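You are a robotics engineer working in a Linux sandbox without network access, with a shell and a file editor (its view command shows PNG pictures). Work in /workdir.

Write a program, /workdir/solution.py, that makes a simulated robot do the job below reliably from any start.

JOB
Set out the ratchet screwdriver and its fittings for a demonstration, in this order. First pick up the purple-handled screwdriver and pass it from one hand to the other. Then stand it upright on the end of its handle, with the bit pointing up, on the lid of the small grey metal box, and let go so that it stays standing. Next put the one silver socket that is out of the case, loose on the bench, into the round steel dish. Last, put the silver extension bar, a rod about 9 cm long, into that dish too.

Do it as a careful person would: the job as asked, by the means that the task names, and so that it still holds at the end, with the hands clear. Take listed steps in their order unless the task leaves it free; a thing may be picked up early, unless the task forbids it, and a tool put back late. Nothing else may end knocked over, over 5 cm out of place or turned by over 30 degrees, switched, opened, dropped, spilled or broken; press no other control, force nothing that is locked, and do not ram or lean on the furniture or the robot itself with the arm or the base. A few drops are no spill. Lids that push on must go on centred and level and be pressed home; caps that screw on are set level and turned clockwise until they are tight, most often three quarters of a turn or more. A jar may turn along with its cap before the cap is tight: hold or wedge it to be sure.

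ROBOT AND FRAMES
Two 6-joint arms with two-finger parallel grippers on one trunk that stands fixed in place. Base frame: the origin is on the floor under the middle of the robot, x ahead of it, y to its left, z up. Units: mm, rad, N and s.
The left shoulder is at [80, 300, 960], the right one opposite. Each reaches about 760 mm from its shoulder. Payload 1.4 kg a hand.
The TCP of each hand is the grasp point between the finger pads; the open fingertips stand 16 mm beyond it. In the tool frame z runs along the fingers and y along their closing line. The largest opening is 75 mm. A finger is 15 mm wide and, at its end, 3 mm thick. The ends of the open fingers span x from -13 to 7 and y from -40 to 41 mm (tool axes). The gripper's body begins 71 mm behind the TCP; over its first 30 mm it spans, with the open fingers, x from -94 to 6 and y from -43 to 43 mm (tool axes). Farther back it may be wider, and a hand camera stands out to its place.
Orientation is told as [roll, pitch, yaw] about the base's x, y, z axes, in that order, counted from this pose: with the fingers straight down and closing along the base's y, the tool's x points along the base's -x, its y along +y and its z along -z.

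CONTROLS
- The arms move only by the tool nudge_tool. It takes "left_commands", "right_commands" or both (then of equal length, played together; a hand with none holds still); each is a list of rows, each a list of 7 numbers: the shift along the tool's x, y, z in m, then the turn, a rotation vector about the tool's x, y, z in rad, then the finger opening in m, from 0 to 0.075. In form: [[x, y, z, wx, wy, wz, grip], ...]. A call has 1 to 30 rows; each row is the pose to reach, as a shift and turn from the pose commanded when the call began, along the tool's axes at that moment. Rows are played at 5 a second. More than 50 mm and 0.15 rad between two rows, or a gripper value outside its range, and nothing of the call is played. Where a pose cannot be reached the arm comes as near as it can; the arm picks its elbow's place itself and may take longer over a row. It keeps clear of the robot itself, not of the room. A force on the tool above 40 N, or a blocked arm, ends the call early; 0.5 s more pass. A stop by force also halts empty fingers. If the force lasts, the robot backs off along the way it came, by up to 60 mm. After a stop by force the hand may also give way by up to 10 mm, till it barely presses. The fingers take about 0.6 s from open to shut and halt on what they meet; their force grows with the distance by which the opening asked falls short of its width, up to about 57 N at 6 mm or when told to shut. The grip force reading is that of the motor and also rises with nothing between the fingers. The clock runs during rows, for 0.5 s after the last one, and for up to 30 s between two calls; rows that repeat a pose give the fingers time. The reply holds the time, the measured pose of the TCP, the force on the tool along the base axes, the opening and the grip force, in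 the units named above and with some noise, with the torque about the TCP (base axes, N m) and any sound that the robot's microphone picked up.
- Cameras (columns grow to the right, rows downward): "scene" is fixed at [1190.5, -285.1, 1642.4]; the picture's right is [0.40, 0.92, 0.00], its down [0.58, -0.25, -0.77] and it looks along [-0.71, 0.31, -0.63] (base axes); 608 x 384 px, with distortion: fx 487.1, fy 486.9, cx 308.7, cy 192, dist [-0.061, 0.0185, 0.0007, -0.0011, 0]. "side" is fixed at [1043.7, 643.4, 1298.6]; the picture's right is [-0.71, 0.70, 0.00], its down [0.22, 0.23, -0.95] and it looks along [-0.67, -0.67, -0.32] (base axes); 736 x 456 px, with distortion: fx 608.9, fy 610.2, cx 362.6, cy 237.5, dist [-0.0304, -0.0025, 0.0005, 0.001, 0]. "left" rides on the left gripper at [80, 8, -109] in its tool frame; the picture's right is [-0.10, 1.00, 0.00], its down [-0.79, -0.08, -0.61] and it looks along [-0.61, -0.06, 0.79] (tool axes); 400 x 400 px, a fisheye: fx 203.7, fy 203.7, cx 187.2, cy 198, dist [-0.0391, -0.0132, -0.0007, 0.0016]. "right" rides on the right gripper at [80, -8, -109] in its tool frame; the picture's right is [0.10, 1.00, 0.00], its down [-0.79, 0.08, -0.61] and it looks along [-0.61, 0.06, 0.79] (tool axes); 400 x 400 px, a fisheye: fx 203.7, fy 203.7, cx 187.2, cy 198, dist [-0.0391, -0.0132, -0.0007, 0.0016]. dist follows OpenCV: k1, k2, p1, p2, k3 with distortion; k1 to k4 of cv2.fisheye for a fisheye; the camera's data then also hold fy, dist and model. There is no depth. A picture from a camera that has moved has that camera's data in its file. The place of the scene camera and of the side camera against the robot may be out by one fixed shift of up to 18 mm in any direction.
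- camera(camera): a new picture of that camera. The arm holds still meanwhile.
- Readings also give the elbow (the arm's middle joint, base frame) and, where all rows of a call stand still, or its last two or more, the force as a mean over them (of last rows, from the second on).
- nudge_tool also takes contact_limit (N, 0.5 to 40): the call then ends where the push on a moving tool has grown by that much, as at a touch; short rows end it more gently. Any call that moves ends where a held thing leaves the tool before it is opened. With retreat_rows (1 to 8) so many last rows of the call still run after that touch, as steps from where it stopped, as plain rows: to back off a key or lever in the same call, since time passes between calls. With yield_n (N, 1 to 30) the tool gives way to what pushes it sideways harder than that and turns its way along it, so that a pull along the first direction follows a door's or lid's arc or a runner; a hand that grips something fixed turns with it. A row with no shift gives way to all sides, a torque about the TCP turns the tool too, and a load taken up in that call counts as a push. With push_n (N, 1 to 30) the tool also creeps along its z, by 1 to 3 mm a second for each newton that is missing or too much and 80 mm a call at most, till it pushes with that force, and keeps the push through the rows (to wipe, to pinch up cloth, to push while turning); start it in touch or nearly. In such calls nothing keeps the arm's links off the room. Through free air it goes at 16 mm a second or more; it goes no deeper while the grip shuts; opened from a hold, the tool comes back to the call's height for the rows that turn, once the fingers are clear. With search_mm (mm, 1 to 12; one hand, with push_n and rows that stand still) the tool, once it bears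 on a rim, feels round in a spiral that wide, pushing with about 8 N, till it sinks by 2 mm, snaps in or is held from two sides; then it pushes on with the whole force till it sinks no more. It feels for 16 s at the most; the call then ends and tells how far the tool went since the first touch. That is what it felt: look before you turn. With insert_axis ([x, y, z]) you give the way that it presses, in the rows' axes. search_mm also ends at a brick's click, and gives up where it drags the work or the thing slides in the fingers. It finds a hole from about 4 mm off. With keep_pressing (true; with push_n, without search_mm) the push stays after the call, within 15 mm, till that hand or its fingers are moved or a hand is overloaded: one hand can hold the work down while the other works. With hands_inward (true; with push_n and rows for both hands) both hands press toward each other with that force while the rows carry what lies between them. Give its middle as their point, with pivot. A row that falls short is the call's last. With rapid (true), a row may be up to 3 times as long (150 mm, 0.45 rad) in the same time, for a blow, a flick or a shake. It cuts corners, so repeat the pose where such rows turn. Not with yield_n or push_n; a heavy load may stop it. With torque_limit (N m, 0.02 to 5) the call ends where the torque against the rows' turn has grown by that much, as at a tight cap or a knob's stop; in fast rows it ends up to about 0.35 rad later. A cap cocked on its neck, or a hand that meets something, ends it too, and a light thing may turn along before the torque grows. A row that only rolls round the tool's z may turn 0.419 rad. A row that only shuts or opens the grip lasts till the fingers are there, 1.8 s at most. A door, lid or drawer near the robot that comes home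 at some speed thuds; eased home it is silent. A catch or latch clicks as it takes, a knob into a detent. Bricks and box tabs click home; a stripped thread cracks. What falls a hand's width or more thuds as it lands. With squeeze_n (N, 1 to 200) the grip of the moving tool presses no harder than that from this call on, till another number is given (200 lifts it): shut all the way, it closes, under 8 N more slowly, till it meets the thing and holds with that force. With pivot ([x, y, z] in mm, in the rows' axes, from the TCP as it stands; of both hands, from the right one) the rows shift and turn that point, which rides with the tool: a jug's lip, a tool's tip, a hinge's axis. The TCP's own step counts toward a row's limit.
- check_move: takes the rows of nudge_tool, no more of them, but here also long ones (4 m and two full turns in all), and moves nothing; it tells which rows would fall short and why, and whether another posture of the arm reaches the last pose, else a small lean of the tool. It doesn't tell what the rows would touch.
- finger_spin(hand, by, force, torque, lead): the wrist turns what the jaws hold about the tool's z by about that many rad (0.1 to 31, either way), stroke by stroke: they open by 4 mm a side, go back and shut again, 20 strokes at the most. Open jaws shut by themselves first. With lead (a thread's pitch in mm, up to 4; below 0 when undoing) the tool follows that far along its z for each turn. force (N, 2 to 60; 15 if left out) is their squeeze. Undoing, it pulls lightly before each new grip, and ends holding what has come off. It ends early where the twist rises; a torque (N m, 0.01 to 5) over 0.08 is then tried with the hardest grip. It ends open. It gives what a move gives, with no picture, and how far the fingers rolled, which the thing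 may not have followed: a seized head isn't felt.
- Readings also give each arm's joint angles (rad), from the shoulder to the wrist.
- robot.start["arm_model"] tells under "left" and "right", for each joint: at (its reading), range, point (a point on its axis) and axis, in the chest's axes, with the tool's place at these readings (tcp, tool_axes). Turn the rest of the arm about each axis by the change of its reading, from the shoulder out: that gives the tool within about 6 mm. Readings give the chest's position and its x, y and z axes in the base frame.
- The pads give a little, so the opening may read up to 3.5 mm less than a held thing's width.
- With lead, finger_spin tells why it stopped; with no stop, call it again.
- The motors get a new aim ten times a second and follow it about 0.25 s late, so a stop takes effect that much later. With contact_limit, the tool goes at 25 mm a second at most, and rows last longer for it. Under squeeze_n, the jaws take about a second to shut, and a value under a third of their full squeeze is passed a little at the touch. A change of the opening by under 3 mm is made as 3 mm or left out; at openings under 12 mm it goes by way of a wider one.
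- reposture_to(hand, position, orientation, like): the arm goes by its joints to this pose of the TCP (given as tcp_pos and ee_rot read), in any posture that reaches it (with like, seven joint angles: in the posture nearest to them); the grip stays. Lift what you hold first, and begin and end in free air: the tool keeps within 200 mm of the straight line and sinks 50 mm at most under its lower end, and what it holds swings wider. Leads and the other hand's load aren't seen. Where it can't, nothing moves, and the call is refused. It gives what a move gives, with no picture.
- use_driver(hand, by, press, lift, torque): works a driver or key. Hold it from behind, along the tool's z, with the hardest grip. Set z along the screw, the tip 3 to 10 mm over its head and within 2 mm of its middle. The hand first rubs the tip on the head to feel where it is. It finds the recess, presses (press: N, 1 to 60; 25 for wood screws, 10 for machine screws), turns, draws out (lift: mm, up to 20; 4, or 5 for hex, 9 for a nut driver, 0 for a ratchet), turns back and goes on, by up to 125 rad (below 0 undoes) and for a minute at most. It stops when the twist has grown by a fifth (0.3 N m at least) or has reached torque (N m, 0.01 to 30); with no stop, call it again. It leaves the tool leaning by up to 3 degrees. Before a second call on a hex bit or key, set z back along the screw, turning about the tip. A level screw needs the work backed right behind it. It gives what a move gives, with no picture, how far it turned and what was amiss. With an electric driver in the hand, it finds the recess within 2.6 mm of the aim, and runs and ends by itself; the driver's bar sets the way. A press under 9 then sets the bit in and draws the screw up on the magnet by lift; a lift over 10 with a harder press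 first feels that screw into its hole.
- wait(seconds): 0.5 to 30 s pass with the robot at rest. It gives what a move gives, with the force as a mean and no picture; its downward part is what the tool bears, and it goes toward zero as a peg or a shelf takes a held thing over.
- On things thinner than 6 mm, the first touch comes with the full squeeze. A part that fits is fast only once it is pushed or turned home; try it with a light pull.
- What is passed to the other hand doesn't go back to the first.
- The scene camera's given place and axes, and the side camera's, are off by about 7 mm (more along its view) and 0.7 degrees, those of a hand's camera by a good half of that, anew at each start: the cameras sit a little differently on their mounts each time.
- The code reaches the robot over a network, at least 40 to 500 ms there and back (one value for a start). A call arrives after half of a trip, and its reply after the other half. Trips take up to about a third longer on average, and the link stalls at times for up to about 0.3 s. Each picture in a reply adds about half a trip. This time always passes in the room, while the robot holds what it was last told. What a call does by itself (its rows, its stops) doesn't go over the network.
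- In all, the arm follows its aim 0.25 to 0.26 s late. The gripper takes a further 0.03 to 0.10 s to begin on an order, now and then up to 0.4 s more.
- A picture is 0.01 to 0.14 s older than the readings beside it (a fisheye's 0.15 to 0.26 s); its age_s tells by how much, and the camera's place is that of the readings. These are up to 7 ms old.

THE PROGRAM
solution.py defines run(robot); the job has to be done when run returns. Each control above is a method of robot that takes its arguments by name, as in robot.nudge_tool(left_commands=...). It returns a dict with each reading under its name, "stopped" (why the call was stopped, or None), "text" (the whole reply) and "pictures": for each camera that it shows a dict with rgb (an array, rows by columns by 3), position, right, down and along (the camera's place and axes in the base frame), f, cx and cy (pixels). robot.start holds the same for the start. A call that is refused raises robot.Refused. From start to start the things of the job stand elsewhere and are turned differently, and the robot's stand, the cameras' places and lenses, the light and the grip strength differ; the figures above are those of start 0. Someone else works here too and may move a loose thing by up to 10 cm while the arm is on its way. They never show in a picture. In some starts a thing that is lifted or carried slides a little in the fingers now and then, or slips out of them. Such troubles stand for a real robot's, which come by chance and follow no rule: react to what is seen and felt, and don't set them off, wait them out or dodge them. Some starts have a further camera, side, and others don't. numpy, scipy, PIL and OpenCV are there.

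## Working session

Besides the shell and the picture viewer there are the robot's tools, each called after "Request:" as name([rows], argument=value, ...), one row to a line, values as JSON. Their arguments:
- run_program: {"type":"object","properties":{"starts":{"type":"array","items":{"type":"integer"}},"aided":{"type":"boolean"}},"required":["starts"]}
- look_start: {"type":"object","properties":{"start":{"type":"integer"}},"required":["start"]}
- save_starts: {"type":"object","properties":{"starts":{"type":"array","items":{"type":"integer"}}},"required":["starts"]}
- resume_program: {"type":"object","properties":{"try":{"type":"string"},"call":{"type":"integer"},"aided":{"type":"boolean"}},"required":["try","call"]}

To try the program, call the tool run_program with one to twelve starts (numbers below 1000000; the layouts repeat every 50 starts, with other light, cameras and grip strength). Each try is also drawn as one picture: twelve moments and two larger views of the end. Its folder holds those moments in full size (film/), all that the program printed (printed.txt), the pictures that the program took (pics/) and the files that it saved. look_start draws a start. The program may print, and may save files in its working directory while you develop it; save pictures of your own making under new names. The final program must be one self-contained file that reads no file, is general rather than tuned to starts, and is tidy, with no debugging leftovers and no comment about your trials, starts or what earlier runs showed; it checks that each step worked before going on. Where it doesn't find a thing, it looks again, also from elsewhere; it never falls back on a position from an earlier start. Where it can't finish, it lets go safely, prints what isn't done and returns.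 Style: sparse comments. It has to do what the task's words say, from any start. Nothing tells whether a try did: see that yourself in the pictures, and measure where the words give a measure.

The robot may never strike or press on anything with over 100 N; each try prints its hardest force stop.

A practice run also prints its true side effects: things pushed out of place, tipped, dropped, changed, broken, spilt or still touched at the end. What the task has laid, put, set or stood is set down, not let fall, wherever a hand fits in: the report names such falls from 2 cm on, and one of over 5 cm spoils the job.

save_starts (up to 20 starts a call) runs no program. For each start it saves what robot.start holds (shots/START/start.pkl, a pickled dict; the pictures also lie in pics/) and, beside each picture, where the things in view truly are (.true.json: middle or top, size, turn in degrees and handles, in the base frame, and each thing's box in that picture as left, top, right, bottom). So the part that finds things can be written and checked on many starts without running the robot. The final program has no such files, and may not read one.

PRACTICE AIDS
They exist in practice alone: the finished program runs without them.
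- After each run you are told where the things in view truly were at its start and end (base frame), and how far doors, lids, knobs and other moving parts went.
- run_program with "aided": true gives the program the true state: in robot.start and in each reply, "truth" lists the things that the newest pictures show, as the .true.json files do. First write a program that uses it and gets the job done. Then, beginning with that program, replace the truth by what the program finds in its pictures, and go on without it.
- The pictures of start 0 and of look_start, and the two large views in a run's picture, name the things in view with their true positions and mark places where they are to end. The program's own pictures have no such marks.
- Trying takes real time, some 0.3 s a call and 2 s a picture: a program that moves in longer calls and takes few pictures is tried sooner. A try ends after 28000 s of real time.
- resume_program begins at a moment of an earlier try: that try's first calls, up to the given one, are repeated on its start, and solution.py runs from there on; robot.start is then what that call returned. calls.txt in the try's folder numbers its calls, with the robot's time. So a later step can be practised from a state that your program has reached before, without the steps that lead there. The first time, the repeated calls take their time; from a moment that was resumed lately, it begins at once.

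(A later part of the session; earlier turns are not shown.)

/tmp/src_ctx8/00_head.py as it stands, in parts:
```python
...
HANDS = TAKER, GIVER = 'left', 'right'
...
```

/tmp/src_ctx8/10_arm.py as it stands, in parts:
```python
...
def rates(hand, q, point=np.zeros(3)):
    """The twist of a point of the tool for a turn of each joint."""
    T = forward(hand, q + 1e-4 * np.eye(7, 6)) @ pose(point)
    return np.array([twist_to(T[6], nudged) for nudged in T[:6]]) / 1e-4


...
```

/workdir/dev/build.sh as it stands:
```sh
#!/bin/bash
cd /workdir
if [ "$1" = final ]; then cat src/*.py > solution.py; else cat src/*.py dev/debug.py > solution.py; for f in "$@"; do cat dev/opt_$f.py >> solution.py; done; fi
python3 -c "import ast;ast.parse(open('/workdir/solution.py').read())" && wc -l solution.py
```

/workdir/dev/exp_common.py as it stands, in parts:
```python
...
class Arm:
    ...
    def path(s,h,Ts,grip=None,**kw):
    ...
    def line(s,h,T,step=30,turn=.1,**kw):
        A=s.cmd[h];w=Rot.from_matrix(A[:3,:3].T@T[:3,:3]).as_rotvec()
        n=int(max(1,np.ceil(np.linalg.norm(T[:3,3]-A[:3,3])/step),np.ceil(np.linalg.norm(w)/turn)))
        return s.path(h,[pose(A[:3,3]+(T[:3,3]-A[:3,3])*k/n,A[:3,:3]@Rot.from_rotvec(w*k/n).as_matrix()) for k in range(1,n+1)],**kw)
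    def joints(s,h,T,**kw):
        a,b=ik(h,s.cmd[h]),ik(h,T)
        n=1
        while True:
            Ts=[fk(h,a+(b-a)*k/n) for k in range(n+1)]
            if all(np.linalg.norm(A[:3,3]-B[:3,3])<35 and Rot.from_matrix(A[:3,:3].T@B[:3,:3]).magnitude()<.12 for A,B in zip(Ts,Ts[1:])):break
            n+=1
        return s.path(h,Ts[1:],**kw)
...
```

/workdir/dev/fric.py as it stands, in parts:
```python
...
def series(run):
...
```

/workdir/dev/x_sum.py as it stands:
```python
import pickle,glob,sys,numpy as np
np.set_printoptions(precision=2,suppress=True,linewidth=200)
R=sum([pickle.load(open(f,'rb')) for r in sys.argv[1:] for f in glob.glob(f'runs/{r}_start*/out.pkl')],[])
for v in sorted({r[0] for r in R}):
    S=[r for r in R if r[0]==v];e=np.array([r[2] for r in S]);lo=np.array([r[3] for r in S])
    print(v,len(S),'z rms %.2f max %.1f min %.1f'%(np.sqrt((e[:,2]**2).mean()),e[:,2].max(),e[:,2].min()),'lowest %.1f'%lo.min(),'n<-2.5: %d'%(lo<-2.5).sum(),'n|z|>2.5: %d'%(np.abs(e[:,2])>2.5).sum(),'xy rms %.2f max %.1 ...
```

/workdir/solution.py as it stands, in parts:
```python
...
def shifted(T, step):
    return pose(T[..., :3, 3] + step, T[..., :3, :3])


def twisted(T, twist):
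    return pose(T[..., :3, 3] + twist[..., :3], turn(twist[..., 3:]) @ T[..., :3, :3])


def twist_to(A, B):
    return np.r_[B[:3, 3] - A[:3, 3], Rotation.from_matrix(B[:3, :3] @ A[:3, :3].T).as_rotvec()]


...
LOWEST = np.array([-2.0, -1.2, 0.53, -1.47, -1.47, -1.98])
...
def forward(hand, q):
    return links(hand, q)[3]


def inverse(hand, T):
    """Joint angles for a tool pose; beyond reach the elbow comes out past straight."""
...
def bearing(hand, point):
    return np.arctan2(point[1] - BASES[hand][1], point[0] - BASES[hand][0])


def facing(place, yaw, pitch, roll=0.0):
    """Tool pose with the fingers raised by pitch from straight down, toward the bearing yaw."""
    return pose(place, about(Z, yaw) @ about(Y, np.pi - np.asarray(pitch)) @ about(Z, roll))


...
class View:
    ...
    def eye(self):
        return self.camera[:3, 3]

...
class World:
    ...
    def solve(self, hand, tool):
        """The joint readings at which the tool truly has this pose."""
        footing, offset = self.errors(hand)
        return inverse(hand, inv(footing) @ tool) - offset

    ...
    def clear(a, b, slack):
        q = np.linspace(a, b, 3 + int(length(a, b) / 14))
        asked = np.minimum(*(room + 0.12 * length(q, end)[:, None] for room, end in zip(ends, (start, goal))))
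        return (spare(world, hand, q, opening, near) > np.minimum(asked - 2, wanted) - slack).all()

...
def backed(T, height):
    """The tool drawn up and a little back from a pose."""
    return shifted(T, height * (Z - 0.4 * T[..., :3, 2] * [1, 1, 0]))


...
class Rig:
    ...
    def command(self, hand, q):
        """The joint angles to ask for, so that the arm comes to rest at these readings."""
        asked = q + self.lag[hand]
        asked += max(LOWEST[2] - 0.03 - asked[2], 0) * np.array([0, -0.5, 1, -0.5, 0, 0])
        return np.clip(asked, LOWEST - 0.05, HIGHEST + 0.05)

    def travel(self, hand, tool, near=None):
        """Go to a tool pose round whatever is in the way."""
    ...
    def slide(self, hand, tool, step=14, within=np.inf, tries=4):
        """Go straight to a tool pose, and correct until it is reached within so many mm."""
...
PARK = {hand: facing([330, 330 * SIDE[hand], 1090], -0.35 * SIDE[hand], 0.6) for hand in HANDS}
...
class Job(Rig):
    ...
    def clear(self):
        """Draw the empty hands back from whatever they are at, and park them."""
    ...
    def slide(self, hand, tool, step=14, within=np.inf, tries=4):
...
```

```bash
cd /workdir; dev/build.sh; python3 dev/x_sum.py 024; python3 - <<'E'
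import pickle,glob,numpy as np
np.set_printoptions(precision=1,suppress=True,linewidth=200)
for f in sorted(glob.glob('/workdir/runs/024_start*/out.pkl')):
    R=pickle.load(open(f,'rb'));print(f[-20:])
    for i in range(0,len(R),5):
        print('%.2f'%R[i][1],' | '.join('%s %4.1f %4.1f xy%3.1f n%2d'%(r[0],r[2][2],r[3],np.hypot(*r[2][:2]),r[4]) for r in R[i:i+5]))
E
```

```text
1732 solution.py
A 28 z rms 2.24 max 7.3 min -4.9 lowest -11.3 n<-2.5: 10 n|z|>2.5: 5 xy rms 0.76 max 2.4 rot max 0.8 calls 8.4
B 28 z rms 2.06 max 4.8 min -4.3 lowest -4.8 n<-2.5: 5 n|z|>2.5: 6 xy rms 0.65 max 1.2 rot max 0.7 calls 9.4
C 28 z rms 1.66 max 2.0 min -4.3 lowest -4.3 n<-2.5: 9 n|z|>2.5: 4 xy rms 2.49 max 4.1 rot max 2.6 calls 5.8
D 28 z rms 1.68 max 4.4 min -4.3 lowest -4.3 n<-2.5: 3 n|z|>2.5: 3 xy rms 2.40 max 4.5 rot max 2.8 calls 6.1
E 28 z rms 1.85 max 1.3 min -5.3 lowest -6.1 n<-2.5: 9 n|z|>2.5: 5 xy rms 0.71 max 1.5 rot max 0.5 calls 6.2
024_start115/out.pkl
0.85 A -0.5 -0.5 xy2.4 n10 | B -0.5 -0.5 xy0.2 n10 | C -3.3 -3.3 xy1.3 n 7 | D  0.9  0.9 xy1.5 n 5 | E -0.5 -0.5 xy0.8 n 4
0.93 A -1.0 -1.0 xy0.6 n 6 | B  0.0  0.0 xy0.3 n 9 | C  1.3  1.3 xy2.4 n 6 | D -0.1 -1.8 xy4.5 n 7 | E -0.3 -0.3 xy1.2 n 5
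0.94 A  1.2  1.2 xy0.3 n10 | B -2.1 -2.1 xy1.0 n11 | C -0.2 -3.0 xy2.6 n 6 | D -0.5 -1.3 xy3.8 n 6 | E -0.9 -0.9 xy0.8 n 9
1.10 A -2.5 -2.9 xy0.5 n14 | B -1.0 -1.0 xy0.3 n11 | C -1.0 -1.0 xy1.4 n 6 | D -0.4 -2.1 xy0.8 n 5 | E -3.8 -4.5 xy0.7 n 6
0.93 A -1.6 -1.6 xy0.8 n10 | B -1.2 -1.2 xy0.1 n 9 | C  1.5  1.5 xy2.6 n 6 | D  0.7 -1.4 xy2.1 n 6 | E  1.3  1.3 xy0.7 n 9
0.90 A  3.2 -3.6 xy0.2 n13 | B -1.5 -1.7 xy0.2 n10 | C  1.5  1.5 xy2.7 n 4 | D  4.4 -3.7 xy0.7 n 8 | E -1.5 -4.3 xy0.9 n 8
1.01 A -0.8 -0.8 xy0.5 n 8 | B  3.6  3.4 xy1.0 n 9 | C  0.3  0.3 xy1.2 n 6 | D -4.3 -4.3 xy3.5 n 7 | E -1.1 -1.1 xy1.5 n 8
024_start124/out.pkl
1.05 A -2.5 -4.0 xy0.6 n 7 | B -3.1 -3.1 xy0.5 n12 | C -2.8 -2.8 xy2.1 n 6 | D -2.7 -2.7 xy1.3 n 6 | E -1.2 -1.2 xy0.7 n 5
1.05 A -0.7 -0.7 xy1.0 n 5 | B -0.1 -0.1 xy1.0 n 6 | C  1.8  0.6 xy2.1 n 5 | D  1.3 -0.1 xy1.9 n 5 | E -3.5 -4.7 xy0.8 n 9
0.87 A -2.6 -3.3 xy0.5 n 9 | B  0.9  0.9 xy0.5 n10 | C  2.0  2.0 xy3.2 n 5 | D -0.9 -2.2 xy0.5 n 7 | E  1.0 -6.1 xy0.7 n 6
0.89 A -2.0 -4.1 xy0.7 n 9 | B  1.1  1.1 xy0.4 n 9 | C -1.0 -1.5 xy3.6 n 9 | D -0.5 -1.9 xy0.6 n 8 | E  0.7  0.7 xy0.6 n 5
0.88 A -2.9 -3.2 xy1.2 n 8 | B  0.3  0.3 xy0.5 n 9 | C -0.6 -0.6 xy1.8 n 6 | D  1.7  1.7 xy1.4 n 5 | E  0.8  0.8 xy0.1 n 5
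0.96 A  1.2  1.2 xy0.1 n 8 | B -4.1 -4.1 xy0.7 n 8 | C -0.6 -0.6 xy0.4 n 5 | D  1.8 -1.2 xy2.6 n 6 | E -0.4 -2.2 xy0.4 n 9
1.10 A  1.0  1.0 xy0.8 n 6 | B -2.4 -2.4 xy0.3 n 9 | C  0.7  0.7 xy1.2 n 6 | D -0.9 -1.6 xy2.6 n 8 | E  0.3  0.3 xy0.9 n 5
024_start129/out.pkl
0.92 A  0.6  0.6 xy0.7 n 5 | B -0.6 -1.6 xy0.5 n 9 | C  1.4  1.4 xy0.8 n 4 | D  1.4  1.4 xy2.7 n 5 | E -3.1 -4.2 xy0.9 n 6
0.91 A -1.5 -1.5 xy1.0 n10 | B  0.8  0.8 xy0.3 n 8 | C -1.0 -1.4 xy1.5 n 6 | D  0.6  0.3 xy0.9 n 5 | E -0.8 -0.8 xy0.4 n 9
0.87 A -0.8 -0.8 xy0.8 n 6 | B  0.7  0.7 xy0.9 n12 | C  0.4 -3.8 xy3.6 n 6 | D  1.1  1.1 xy1.0 n 5 | E -5.3 -5.3 xy0.2 n 7
1.02 A  0.7  0.7 xy0.3 n10 | B  0.1  0.1 xy1.2 n 9 | C -4.3 -4.3 xy4.1 n 6 | D -1.3 -1.3 xy4.3 n 6 | E -2.1 -3.8 xy0.4 n 6
1.08 A -2.4 -2.4 xy0.3 n11 | B  0.9  0.9 xy0.9 n11 | C  0.2 -0.8 xy3.3 n 6 | D  1.0  1.0 xy2.6 n 7 | E -1.4 -1.4 xy0.1 n 4
1.07 A -1.1 -1.1 xy0.4 n 5 | B -0.1 -0.1 xy0.6 n 5 | C -2.9 -2.9 xy2.4 n 7 | D -1.8 -2.1 xy1.0 n 7 | E -1.1 -1.1 xy0.1 n 5
0.89 A  0.6  0.6 xy0.4 n 5 | B -1.8 -2.8 xy0.7 n10 | C  1.5  1.5 xy2.5 n 6 | D  1.0 -0.5 xy2.2 n 5 | E -0.4 -0.4 xy0.6 n 4
024_start163/out.pkl
1.05 A -0.8 -0.8 xy0.0 n10 | B -3.2 -4.8 xy0.6 n 6 | C -1.8 -3.0 xy2.3 n 6 | D  1.1 -0.3 xy3.6 n 6 | E -1.2 -1.2 xy0.4 n 7
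0.98 A -4.9 -4.9 xy0.4 n13 | B  0.0  0.0 xy0.3 n 8 | C  0.8  0.8 xy0.6 n 4 | D  0.6  0.6 xy0.8 n 5 | E  0.0  0.0 xy0.7 n 5
0.91 A -1.0 -11.3 xy0.3 n 6 | B  4.8  1.9 xy0.9 n10 | C -0.5 -1.1 xy2.3 n 5 | D  1.8  1.8 xy1.3 n 7 | E -2.9 -3.2 xy0.5 n 6
0.89 A  0.3  0.3 xy0.4 n 4 | B -4.3 -4.6 xy1.0 n12 | C -0.8 -2.8 xy4.1 n 7 | D -0.5 -2.2 xy2.9 n 7 | E -1.3 -1.3 xy0.3 n 5
0.91 A -0.7 -4.2 xy0.5 n 5 | B -0.4 -2.1 xy0.0 n10 | C  2.0  2.0 xy2.1 n 5 | D  0.9 -0.3 xy1.3 n 5 | E -1.4 -5.3 xy0.7 n 6
0.86 A  7.3 -4.3 xy1.0 n10 | B -2.2 -2.2 xy0.6 n11 | C -0.1 -1.0 xy3.2 n 6 | D -1.0 -1.7 xy3.1 n 6 | E  0.4 -1.8 xy0.9 n 7
0.85 A -0.1 -1.5 xy0.3 n12 | B -0.3 -0.3 xy0.5 n10 | C -0.1 -2.7 xy2.7 n 5 | D -2.0 -2.0 xy3.1 n 6 | E -0.7 -0.7 xy0.8 n 4
```

```bash
cd /workdir; cat > dev/fric2.py <<'E'
import sys,glob;sys.path.insert(0,'dev')
from fric import *
import os
D=[]
for run in sorted(glob.glob('runs/02[23]_start*')):
    run=os.path.basename(run)
    log,_=pickle.load(open(f'runs/{run}/log.pkl','rb'))
    S=series(run)
    for h in HANDS:
        for e in S[h]:
            r=log[e['i']][2];e['M']=np.array(r[h+'_moment']);e['run']=run;e['h']=h
            J=rates(h,e['q']);e['tau']=J[:,:3]@e['F']/1000+J[:,3:]@e['M'];D.append(e)
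pickle.dump(D,open('/tmp/fric.pkl','wb'));print(len(D))
E
OMP_NUM_THREADS=1 python3 dev/fric2.py; cat > /tmp/f3.py <<'E'
import pickle,numpy as np
np.set_printoptions(precision=2,suppress=True,linewidth=200)
D=pickle.load(open('/tmp/fric.pkl','rb'))
for lo,hi in ((.5,.75),(.75,1.1),(1.1,1.6),(1.6,2.6)):
    S=[e for e in D if e['path'] is not None and lo<e['q'][2]<hi and e['w']>33 and not e['bad']]
    L=np.degrees([e['c']-e['q'] for e in S]);T=np.array([e['tau'] for e in S])
    A=np.c_[L,np.ones(len(L))];K=np.linalg.lstsq(A,T,rcond=None)[0]
    print(lo,hi,len(S));print(K.T);print('res',(T-A@K).std(0),'of',T.std(0),'lag sd',L.std(0))
E
python3 /tmp/f3.py
```

```text
5280
0.5 0.75 249
[[-0.86 -0.2   0.07  0.34  0.07  0.37  0.14]
 [-0.58 -0.42 -0.78 -0.75 -0.12  0.22 -0.02]
 [-0.72  0.18 -0.83 -1.21 -0.22  0.22 -0.05]
 [-0.56  0.46 -0.55 -1.01 -0.19  0.16 -0.03]
 [ 0.22  0.09 -0.01 -0.11 -0.17 -0.18 -0.06]
 [-0.07  0.01 -0.05 -0.06  0.   -0.06  0.01]]
res [0.63 0.78 1.05 0.89 0.25 0.08] of [0.66 0.83 1.13 0.99 0.27 0.09] lag sd [0.17 0.7  0.88 0.62 0.29 0.25]
0.75 1.1 304
[[-0.5  -0.06  0.33  0.58 -0.12 -0.41  0.06]
 [-0.66 -0.41 -0.84 -0.52 -0.09 -0.27  0.03]
 [-1.06  0.27 -0.92 -0.9  -0.18 -0.42  0.02]
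 [-0.78  0.5  -0.56 -0.71 -0.15 -0.33  0.02]
 [ 0.15  0.06 -0.12 -0.2  -0.07  0.08 -0.04]
 [-0.04  0.05 -0.01  0.   -0.02 -0.16  0.  ]]
res [0.77 0.66 1.02 0.8  0.29 0.1 ] of [0.81 0.77 1.19 0.97 0.3  0.12] lag sd [0.18 0.67 0.68 0.55 0.33 0.26]
1.1 1.6 288
[[-0.39  0.17  0.34  0.22 -0.2  -0.08 -0.16]
 [-0.33 -0.62 -1.1  -0.5   0.06  0.01 -0.12]
 [-0.51 -0.07 -1.69 -0.98  0.15 -0.06 -0.17]
 [-0.27  0.22 -1.02 -0.67  0.11 -0.08 -0.12]
 [ 0.14 -0.05 -0.1  -0.05 -0.05  0.02  0.09]
 [-0.09  0.02  0.04  0.05 -0.03 -0.08 -0.02]]
res [0.44 0.44 0.71 0.48 0.17 0.06] of [0.49 0.6  0.94 0.65 0.17 0.08] lag sd [0.2  0.53 0.46 0.41 0.33 0.28]
1.6 2.6 610
[[-0.41 -0.01 -0.08 -0.07  0.18 -0.09 -0.06]
 [-0.09 -0.63 -0.72 -0.05  0.05  0.12 -0.08]
 [-0.04 -0.1  -1.23 -0.3   0.09  0.12 -0.18]
 [ 0.09  0.22 -0.49 -0.17 -0.    0.01 -0.09]
 [ 0.24 -0.03  0.06  0.05 -0.15 -0.    0.04]
 [-0.    0.01 -0.01 -0.    0.01 -0.08 -0.01]]
res [0.24 0.28 0.49 0.3  0.15 0.05] of [0.26 0.53 0.71 0.39 0.16 0.06] lag sd [0.24 0.49 0.44 0.54 0.36 0.31]
```

```bash
cd /workdir; cat > /tmp/f4.py <<'E'
import pickle,numpy as np,cv2
np.set_printoptions(precision=2,suppress=True,linewidth=200)
D=pickle.load(open('/tmp/fric.pkl','rb'))
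img=np.full((4*300,4*300,3),255,np.uint8)
for row,(lo,hi) in enumerate(((.5,.75),(.75,1.1),(1.1,1.6),(1.6,2.6))):
    S=[e for e in D if e['path'] is not None and lo<e['q'][2]<hi and e['w']>33 and not e['bad'] and np.abs(e['path'][-1]-e['path'][0]).max()>1e-4]
    L=np.degrees([e['c']-e['q'] for e in S]);dq=np.degrees([e['q']-e['q0'] for e in S])
    print(lo,hi,len(S))
    for j in (1,2,3):
        m=(np.abs(dq[:,j])>0.5)&(np.abs(dq).max(1)<15)
        A=np.c_[np.sign(dq[m,j]),np.delete(L[m][:,1:4],j-1,1),np.ones(m.sum())]
        k=np.linalg.lstsq(A,L[m,j],rcond=None)[0];print(' joint',j,m.sum(),'sign,others,const',k,'res %.2f'%(L[m,j]-A@k).std())
    for col,(a,b,c) in enumerate(((1,2,1),(1,2,2),(2,3,2),(2,3,3))):
        o=np.array([col*300+150,row*300+150])
        cv2.line(img,tuple(o-[140,0]),tuple(o+[140,0]),(200,200,200));cv2.line(img,tuple(o-[0,140]),tuple(o+[0,140]),(200,200,200))
        for l,d in zip(L,dq):
            if np.abs(d).max()<15: cv2.circle(img,tuple(np.int32(o+np.clip([l[a]*60,-l[b]*60],-145,145))),2,(0,0,255) if d[c]>.4 else (255,0,0) if d[c]<-.4 else (150,150,150),-1)
        cv2.putText(img,f'x{a} y{b} col{c}',tuple(o-140+[0,10]),0,.4,(0,0,0))
cv2.imwrite('/tmp/show.png',cv2.resize(img,None,fx=.8,fy=.8,interpolation=cv2.INTER_AREA))
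E
python3 /tmp/f4.py
```

```text
0.5 0.75 246
 joint 1 85 sign,others,const [ 0.58 -0.7  -0.35  0.01] res 0.28
 joint 2 144 sign,others,const [ 0.04 -0.28 -1.13 -0.1 ] res 0.26
 joint 3 152 sign,others,const [ 0.04 -0.12 -0.7  -0.1 ] res 0.21
0.75 1.1 296
 joint 1 87 sign,others,const [ 0.73 -0.48 -0.1  -0.06] res 0.26
 joint 2 126 sign,others,const [ 0.1  -0.23 -1.14 -0.18] res 0.25
 joint 3 145 sign,others,const [ 0.   -0.14 -0.7  -0.13] res 0.22
1.1 1.6 283
 joint 1 101 sign,others,const [ 0.83 -0.27  0.12 -0.04] res 0.18
 joint 2 108 sign,others,const [ 0.23 -0.3  -0.83 -0.1 ] res 0.16
 joint 3 142 sign,others,const [ 0.04 -0.11 -0.74 -0.07] res 0.21
1.6 2.6 427
 joint 1 142 sign,others,const [ 0.43 -0.63 -0.33  0.17] res 0.15
 joint 2 149 sign,others,const [ 0.33 -0.55 -0.66  0.04] res 0.13
 joint 3 153 sign,others,const [ 0.12 -0.62 -0.95  0.35] res 0.19
```

View /tmp/show.png

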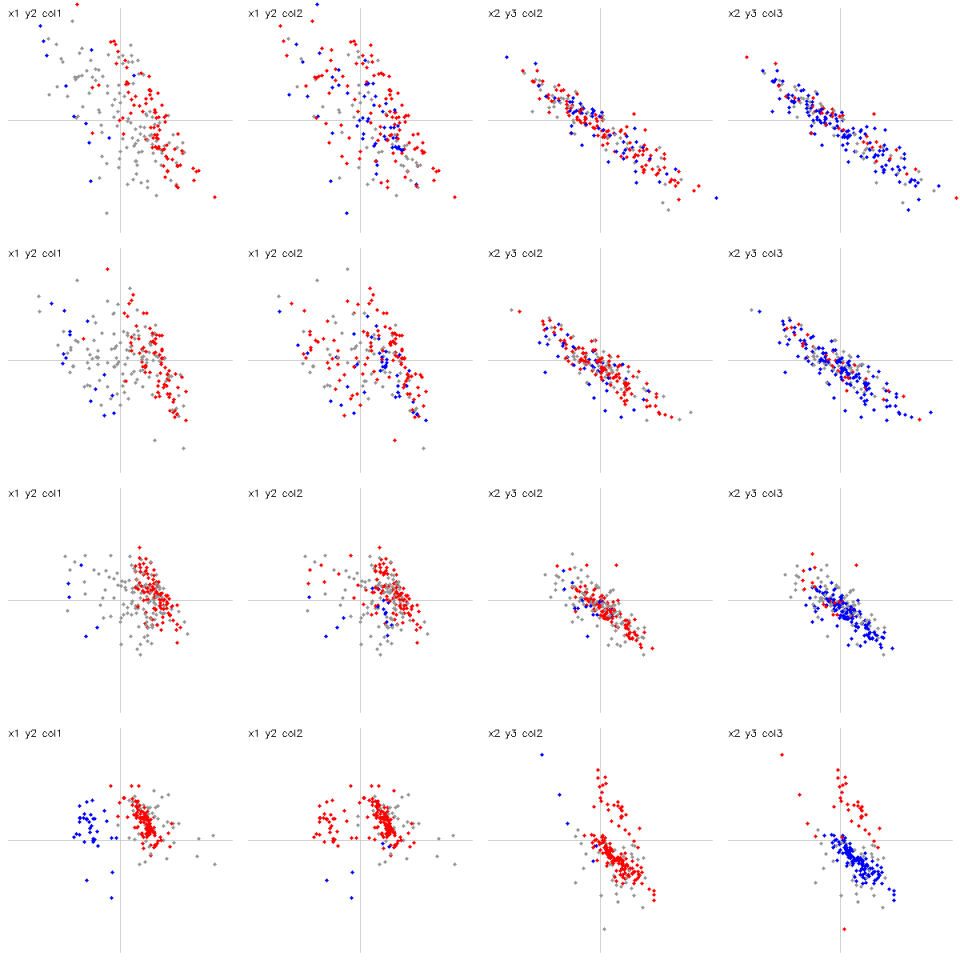

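```bash
cd /workdir; cat > dev/x_appr.py <<'E'

import pickle
def step_to(self, hand, tool, step, lam):
    q = self.world.joints[hand]
    J = rates(hand, q) * np.repeat([1, 100], 3)
    want = self.world.solve(hand, tool) - q
    move = np.linalg.solve(J @ J.T + lam ** 2 * np.eye(6), J @ J.T @ want)
    twist = twist_to(self.aim[hand], forward(hand, self.command(hand, q + move)))
    count = 1 + int(max(np.linalg.norm(twist[:3]) / step, np.linalg.norm(twist[3:]) / 0.07))
    self.play(hand, twisted(self.aim[hand], np.linspace(0, twist, count + 1)[1:]))
def down(rig, hand, tool, step, lam, lam2, tol, short=0):
    for k in range(5):
        step_to(rig, hand, shifted(tool, short * Z), step, lam2 if k else lam)
        if rig.world.tool(hand)[2, 3] < tool[2, 3] + tol: return
def vertical(rig, hand, tool, step, lam, lam2, tol, short=0):
    step_to(rig, hand, shifted(tool, short * Z), step, lam)
    for k in range(5):
        high = rig.world.tool(hand)[2, 3] - tool[2, 3]
        if high < tol: return
        rig.play(hand, forward(hand, inverse(hand, rig.aim[hand]) + np.array([[0, min(high, 4) / rates(hand, rig.world.joints[hand])[1, 2] * -1, 0, 0, 0, 0]])))
def run(robot):
    rig = Rig(robot); world = rig.world
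    for hand in HANDS:
        tool = world.tool(hand)
        rig.slide(hand, shifted(tool, [-8, 0, max(1015 - tool[2, 3], 0)]), 25)
    for hand in HANDS: rig.travel(hand, PARK[hand])
    rng = np.random.default_rng(int(robot.start['left_tcp_pos'][0]*10+robot.start['right_tcp_pos'][1]*-7)); out = []
    play = Rig.play; zs = []
    def spy(self, hand, poses):
        play(self, hand, poses); zs.append(self.world.tool(hand)[2, 3])
    Rig.play = spy
    variants = dict(F=(down, 5, 0, 0, 0), G=(down, 5, 0, 120, 0), H=(down, 2, 0, 120, 0), I=(vertical, 5, 0, 0, 1), J=(down, 5, 60, 120, 1))
    hand = 'left'
    for n in range(10):
        while True:
            p = [rng.uniform(470, 620), rng.uniform(-160, 60), 985]
            T = facing(p, rng.choice([0, bearing(hand, p)]), 0.8)
            q = world.solve(hand, T)
            if LOWEST[2] + 0.03 < world.solve(hand, backed(T, 60))[2] and q[2] < 1.1: break
        for name, (f, step, lam, lam2, short) in variants.items():
            rig.travel(hand, shifted(backed(T, 60), [-60, 50, 60]))
            rig.travel(hand, backed(T, 60))
            zs.clear()
            rig.slide(hand, backed(T, 42))
            f(rig, hand, backed(T, 26), 10, 0, lam2, 6); f(rig, hand, backed(T, 11), step, lam, lam2, 4)
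            mid = min(zs) - T[2, 3]
            f(rig, hand, T, step, lam, lam2, 1.7, short)
            e = twist_to(T, world.tool(hand))
            out.append((name, q[2], e, min(zs) - T[2, 3], len(zs), mid))
    pickle.dump(out, open('out.pkl', 'wb'))
E
cat src/*.py dev/x_appr.py > solution.py
```

```text
(no output)
```

Request:
run_program(starts=[163,124,115,129], aided=true)

```text
start 163: the program ran to its end; ended at 617 s after 345 calls; force stops 0; side effects: none; picture: runs/025_start163/film.png
truly, at the start (base frame, mm): ratchet screwdriver middle [452.0, -400.0, 916.0], turned -90.0 degrees; box cover plate middle [480.0, 100.0, 941.0], turned -90.0 degrees; thirteen millimetre socket middle [501.0, -161.0, 912.0], turned 84.0 degrees; steel parts dish middle [733.0, 40.0, 921.0], turned 111.0 degrees; extension bar middle [624.0, -119.0, 906.0], turned -90.0 degrees; front cover screw middle [452.0, 148.0, 941.0], turned -90.0 degrees; die-cast box middle [480.0, 100.0, 920.0], turned -90.0 degrees; ratchet collar middle [513.0, -400.0, 917.0], turned to -0.0 degrees (shut -24.0, open 24.0); magnetic bit holder middle [560.0, -400.0, 919.0], turned to -0.0 degrees (shut 0.0, open 360.0); back cover screw middle [508.0, 52.0, 941.0], turned -90.0 degrees; cross-head bit middle [606.0, -400.0, 920.0], turned -90.0 degrees
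truly, at the end (base frame, mm): ratchet screwdriver middle [452.0, -400.0, 916.0], turned -90.0 degrees; box cover plate middle [480.0, 100.0, 941.0], turned -90.0 degrees; thirteen millimetre socket middle [501.0, -161.0, 912.0], turned 84.0 degrees; steel parts dish middle [733.0, 40.0, 921.0], turned 111.0 degrees; extension bar middle [624.0, -119.0, 906.0], turned -90.0 degrees; back cover screw middle [508.0, 52.0, 941.0], turned -90.0 degrees; die-cast box middle [480.0, 100.0, 920.0], turned -90.0 degrees; front cover screw middle [452.0, 148.0, 941.0], turned -90.0 degrees; ratchet collar middle [513.0, -400.0, 917.0], turned to -0.0 degrees (shut -24.0, open 24.0); magnetic bit holder middle [560.0, -400.0, 919.0], turned to -0.0 degrees (shut 0.0, open 360.0); cross-head bit middle [606.0, -400.0, 920.0], turned -90.0 degrees; socket adaptor middle [824.0, -233.0, 925.0], turned -90.0 degrees; ribbed cross-head bit middle [870.0, -178.0, 925.0], turned -90.0 degrees; purple case lid middle [917.0, -72.0, 909.0], turned to 190.6 degrees (shut 0.0, open 191.0); cross-head bit middle [893.0, -189.0, 925.0], turned -90.0 degrees; clear bit cover middle [851.0, -279.0, 919.0], turned to 200.0 degrees (shut 0.0, open 200.0)
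truly, parts that move: ratchet collar turns from -24 (shut) to 24 (open) degrees: -0 at the start, -0 to -0 on the way, -0 at the end; magnetic bit holder turns from 0 (shut) to 360 (open) degrees: -0 at the start, -0 to -0 on the way, -0 at the end; clear bit cover turns from 0 (shut) to 200 (open) degrees: 200 at the start, 200 to 200 on the way, 200 at the end; purple case lid turns from 0 (shut) to 191 (open) degrees: 190.6 at the start, 190.6 to 190.6 on the way, 190.6 at the end

start 124: the program ran to its end; ended at 624 s after 351 calls; force stops 0; side effects: none; picture: runs/025_start124/film.png
truly, at the start (base frame, mm): ratchet screwdriver middle [452.0, -300.0, 916.0], turned -90.0 degrees; box cover plate middle [480.0, 200.0, 941.0], turned -90.0 degrees; thirteen millimetre socket middle [517.0, 111.0, 912.0], turned 170.0 degrees; steel parts dish middle [720.0, 232.0, 921.0], turned -128.0 degrees; extension bar middle [624.0, -19.0, 906.0], turned -90.0 degrees; die-cast box middle [480.0, 200.0, 920.0], turned -90.0 degrees; ratchet collar middle [513.0, -300.0, 917.0], turned to -0.0 degrees (shut -24.0, open 24.0); magnetic bit holder middle [560.0, -300.0, 919.0], turned to -0.0 degrees (shut 0.0, open 360.0); back cover screw middle [508.0, 152.0, 941.0], turned -90.0 degrees; cross-head bit middle [606.0, -300.0, 920.0], turned -90.0 degrees
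truly, at the end (base frame, mm): ratchet screwdriver middle [452.0, -300.0, 916.0], turned -90.0 degrees; box cover plate middle [480.0, 200.0, 941.0], turned -90.0 degrees; thirteen millimetre socket middle [517.0, 111.0, 912.0], turned 170.0 degrees; steel parts dish middle [720.0, 232.0, 921.0], turned -128.0 degrees; extension bar middle [624.0, -19.0, 906.0], turned -90.0 degrees; back cover screw middle [508.0, 152.0, 941.0], turned -90.0 degrees; die-cast box middle [480.0, 200.0, 920.0], turned -90.0 degrees; ratchet collar middle [513.0, -300.0, 917.0], turned to -0.0 degrees (shut -24.0, open 24.0); hex bit middle [824.0, -78.0, 925.0], turned -90.0 degrees; hex bit middle [824.0, -89.0, 925.0], turned -90.0 degrees; magnetic bit holder middle [560.0, -300.0, 919.0], turned to -0.0 degrees (shut 0.0, open 360.0); hex bit middle [824.0, -100.0, 925.0], turned -90.0 degrees; hex bit middle [824.0, -111.0, 925.0], turned -90.0 degrees; star bit middle [847.0, -78.0, 925.0], turned -90.0 degrees; star bit middle [847.0, -89.0, 925.0], turned -90.0 degrees; socket adaptor middle [824.0, -133.0, 925.0], turned -90.0 degrees
truly, parts that move: ratchet collar turns from -24 (shut) to 24 (open) degrees: -0 at the start, -0 to -0 on the way, -0 at the end; magnetic bit holder turns from 0 (shut) to 360 (open) degrees: -0 at the start, -0 to -0 on the way, -0 at the end

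start 115: the program ran to its end; ended at 709 s after 364 calls; force stops 0; side effects: none; picture: runs/025_start115/film.png
truly, at the start (base frame, mm): ratchet screwdriver middle [402.0, -300.0, 916.0], turned -90.0 degrees; box cover plate middle [430.0, 200.0, 941.0], turned -90.0 degrees; thirteen millimetre socket middle [487.0, -94.0, 912.0], turned -36.0 degrees; steel parts dish middle [645.0, 115.0, 921.0], turned -162.0 degrees; extension bar middle [574.0, -19.0, 906.0], turned -90.0 degrees; front cover screw middle [402.0, 248.0, 941.0], turned -90.0 degrees; die-cast box middle [430.0, 200.0, 920.0], turned -90.0 degrees; back cover screw middle [458.0, 152.0, 941.0], turned -90.0 degrees; ratchet collar middle [463.0, -300.0, 917.0], turned to -0.0 degrees (shut -24.0, open 24.0); magnetic bit holder middle [510.0, -300.0, 919.0], turned to -0.0 degrees (shut 0.0, open 360.0); cross-head bit middle [556.0, -300.0, 920.0], turned -90.0 degrees
truly, at the end (base frame, mm): ratchet screwdriver middle [402.0, -300.0, 916.0], turned -90.0 degrees; box cover plate middle [430.0, 200.0, 941.0], turned -90.0 degrees; thirteen millimetre socket middle [487.0, -94.0, 912.0], turned -36.0 degrees; steel parts dish middle [645.0, 115.0, 921.0], turned -162.0 degrees; extension bar middle [574.0, -19.0, 906.0], turned -90.0 degrees; back cover screw middle [458.0, 152.0, 941.0], turned -90.0 degrees; ratchet collar middle [463.0, -300.0, 917.0], turned to -0.0 degrees (shut -24.0, open 24.0); hex bit middle [774.0, -78.0, 925.0], turned -90.0 degrees; hex bit middle [774.0, -89.0, 925.0], turned -90.0 degrees; die-cast box middle [430.0, 200.0, 920.0], turned -90.0 degrees; hex bit middle [774.0, -100.0, 925.0], turned -90.0 degrees; hex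 bit middle [774.0, -111.0, 925.0], turned -90.0 degrees; star bit middle [797.0, -78.0, 925.0], turned -90.0 degrees; magnetic bit holder middle [510.0, -300.0, 919.0], turned to -0.0 degrees (shut 0.0, open 360.0); star bit middle [797.0, -89.0, 925.0], turned -90.0 degrees; star bit middle [797.0, -100.0, 925.0], turned -90.0 degrees
truly, parts that move: ratchet collar turns from -24 (shut) to 24 (open) degrees: -0 at the start, -0 to -0 on the way, -0 at the end; magnetic bit holder turns from 0 (shut) to 360 (open) degrees: -0 at the start, -0 to -0 on the way, -0 at the end

start 129: the program ran to its end; ended at 753 s after 337 calls; force stops 0; side effects: none; picture: runs/025_start129/film.png
truly, at the start (base frame, mm): ratchet screwdriver middle [452.0, -300.0, 916.0], turned -90.0 degrees; box cover plate middle [480.0, 200.0, 941.0], turned -90.0 degrees; thirteen millimetre socket middle [552.0, -74.0, 912.0], turned -154.0 degrees; steel parts dish middle [631.0, 117.0, 921.0], turned -78.0 degrees; extension bar middle [624.0, -19.0, 906.0], turned -90.0 degrees; die-cast box middle [480.0, 200.0, 920.0], turned -90.0 degrees; ratchet collar middle [513.0, -300.0, 917.0], turned to -0.0 degrees (shut -24.0, open 24.0); magnetic bit holder middle [560.0, -300.0, 919.0], turned to -0.0 degrees (shut 0.0, open 360.0); back cover screw middle [508.0, 152.0, 941.0], turned -90.0 degrees; cross-head bit middle [606.0, -300.0, 920.0], turned -90.0 degrees
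truly, at the end (base frame, mm): ratchet screwdriver middle [452.0, -300.0, 916.0], turned -90.0 degrees; box cover plate middle [480.0, 200.0, 941.0], turned -90.0 degrees; thirteen millimetre socket middle [552.0, -74.0, 912.0], turned -154.0 degrees; steel parts dish middle [631.0, 117.0, 921.0], turned -78.0 degrees; extension bar middle [624.0, -19.0, 906.0], turned -90.0 degrees; back cover screw middle [508.0, 152.0, 941.0], turned -90.0 degrees; die-cast box middle [480.0, 200.0, 920.0], turned -90.0 degrees; ratchet collar middle [513.0, -300.0, 917.0], turned to -0.0 degrees (shut -24.0, open 24.0); magnetic bit holder middle [560.0, -300.0, 919.0], turned to -0.0 degrees (shut 0.0, open 360.0); hex bit middle [824.0, -78.0, 925.0], turned -90.0 degrees; hex bit middle [824.0, -89.0, 925.0], turned -90.0 degrees; hex bit middle [824.0, -100.0, 925.0], turned -90.0 degrees; hex bit middle [824.0, -111.0, 925.0], turned -90.0 degrees; star bit middle [847.0, -78.0, 925.0], turned -90.0 degrees; star bit middle [847.0, -89.0, 925.0], turned -90.0 degrees; socket adaptor middle [824.0, -133.0, 925.0], turned -90.0 degrees
truly, parts that move: ratchet collar turns from -24 (shut) to 24 (open) degrees: -0 at the start, -0 to -0 on the way, -0 at the end; magnetic bit holder turns from 0 (shut) to 360 (open) degrees: -0 at the start, -0 to -0 on the way, -0 at the end
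```

```bash
cd /workdir; dev/build.sh; python3 dev/x_sum.py 025; python3 - <<'E'
import pickle,glob,numpy as np
np.set_printoptions(precision=1,suppress=True,linewidth=200)
R=sum([pickle.load(open(f,'rb')) for f in sorted(glob.glob('/workdir/runs/025_start*/out.pkl'))],[])
for v in 'FGHIJ':
    print(v,np.sort([r[2][2] for r in R if r[0]==v])[:12],'mid',np.sort([r[5] for r in R if r[0]==v])[:4])
E
```

```text
1732 solution.py
F 40 z rms 2.44 max 1.6 min -9.9 lowest -9.9 n<-2.5: 8 n|z|>2.5: 8 xy rms 0.69 max 1.5 rot max 0.7 calls 4.7
G 40 z rms 1.74 max 1.5 min -5.2 lowest -5.2 n<-2.5: 7 n|z|>2.5: 7 xy rms 0.80 max 1.5 rot max 1.0 calls 4.6
H 40 z rms 2.44 max 1.4 min -6.4 lowest -6.4 n<-2.5: 11 n|z|>2.5: 11 xy rms 0.91 max 2.0 rot max 0.6 calls 5.0
I 40 z rms 2.05 max 1.7 min -5.8 lowest -5.8 n<-2.5: 5 n|z|>2.5: 5 xy rms 0.84 max 1.9 rot max 0.8 calls 5.0
J 40 z rms 1.58 max 1.7 min -4.9 lowest -4.9 n<-2.5: 4 n|z|>2.5: 4 xy rms 1.13 max 2.6 rot max 1.8 calls 5.2
F [-9.9 -4.4 -4.1 -3.7 -3.5 -3.3 -2.9 -2.8 -2.3 -2.2 -2.1 -2. ] mid [-0.6 -0.2  4.9  6.4]
G [-5.2 -3.9 -3.8 -3.2 -3.1 -2.9 -2.7 -1.9 -1.8 -1.4 -1.3 -1.3] mid [5.8 5.8 5.8 6.6]
H [-6.4 -5.1 -4.8 -4.6 -4.  -4.  -3.8 -3.5 -3.2 -2.8 -2.5 -2.3] mid [6.6 6.8 7.3 7.4]
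I [-5.8 -5.3 -4.6 -4.  -3.2 -2.5 -2.4 -2.4 -2.1 -1.9 -1.8 -1.7] mid [2.2 3.  7.3 8.2]
J [-4.9 -3.7 -3.3 -2.6 -2.5 -2.1 -1.9 -1.8 -1.8 -1.2 -1.1 -1. ] mid [7.3 8.  8.2 8.3]
```

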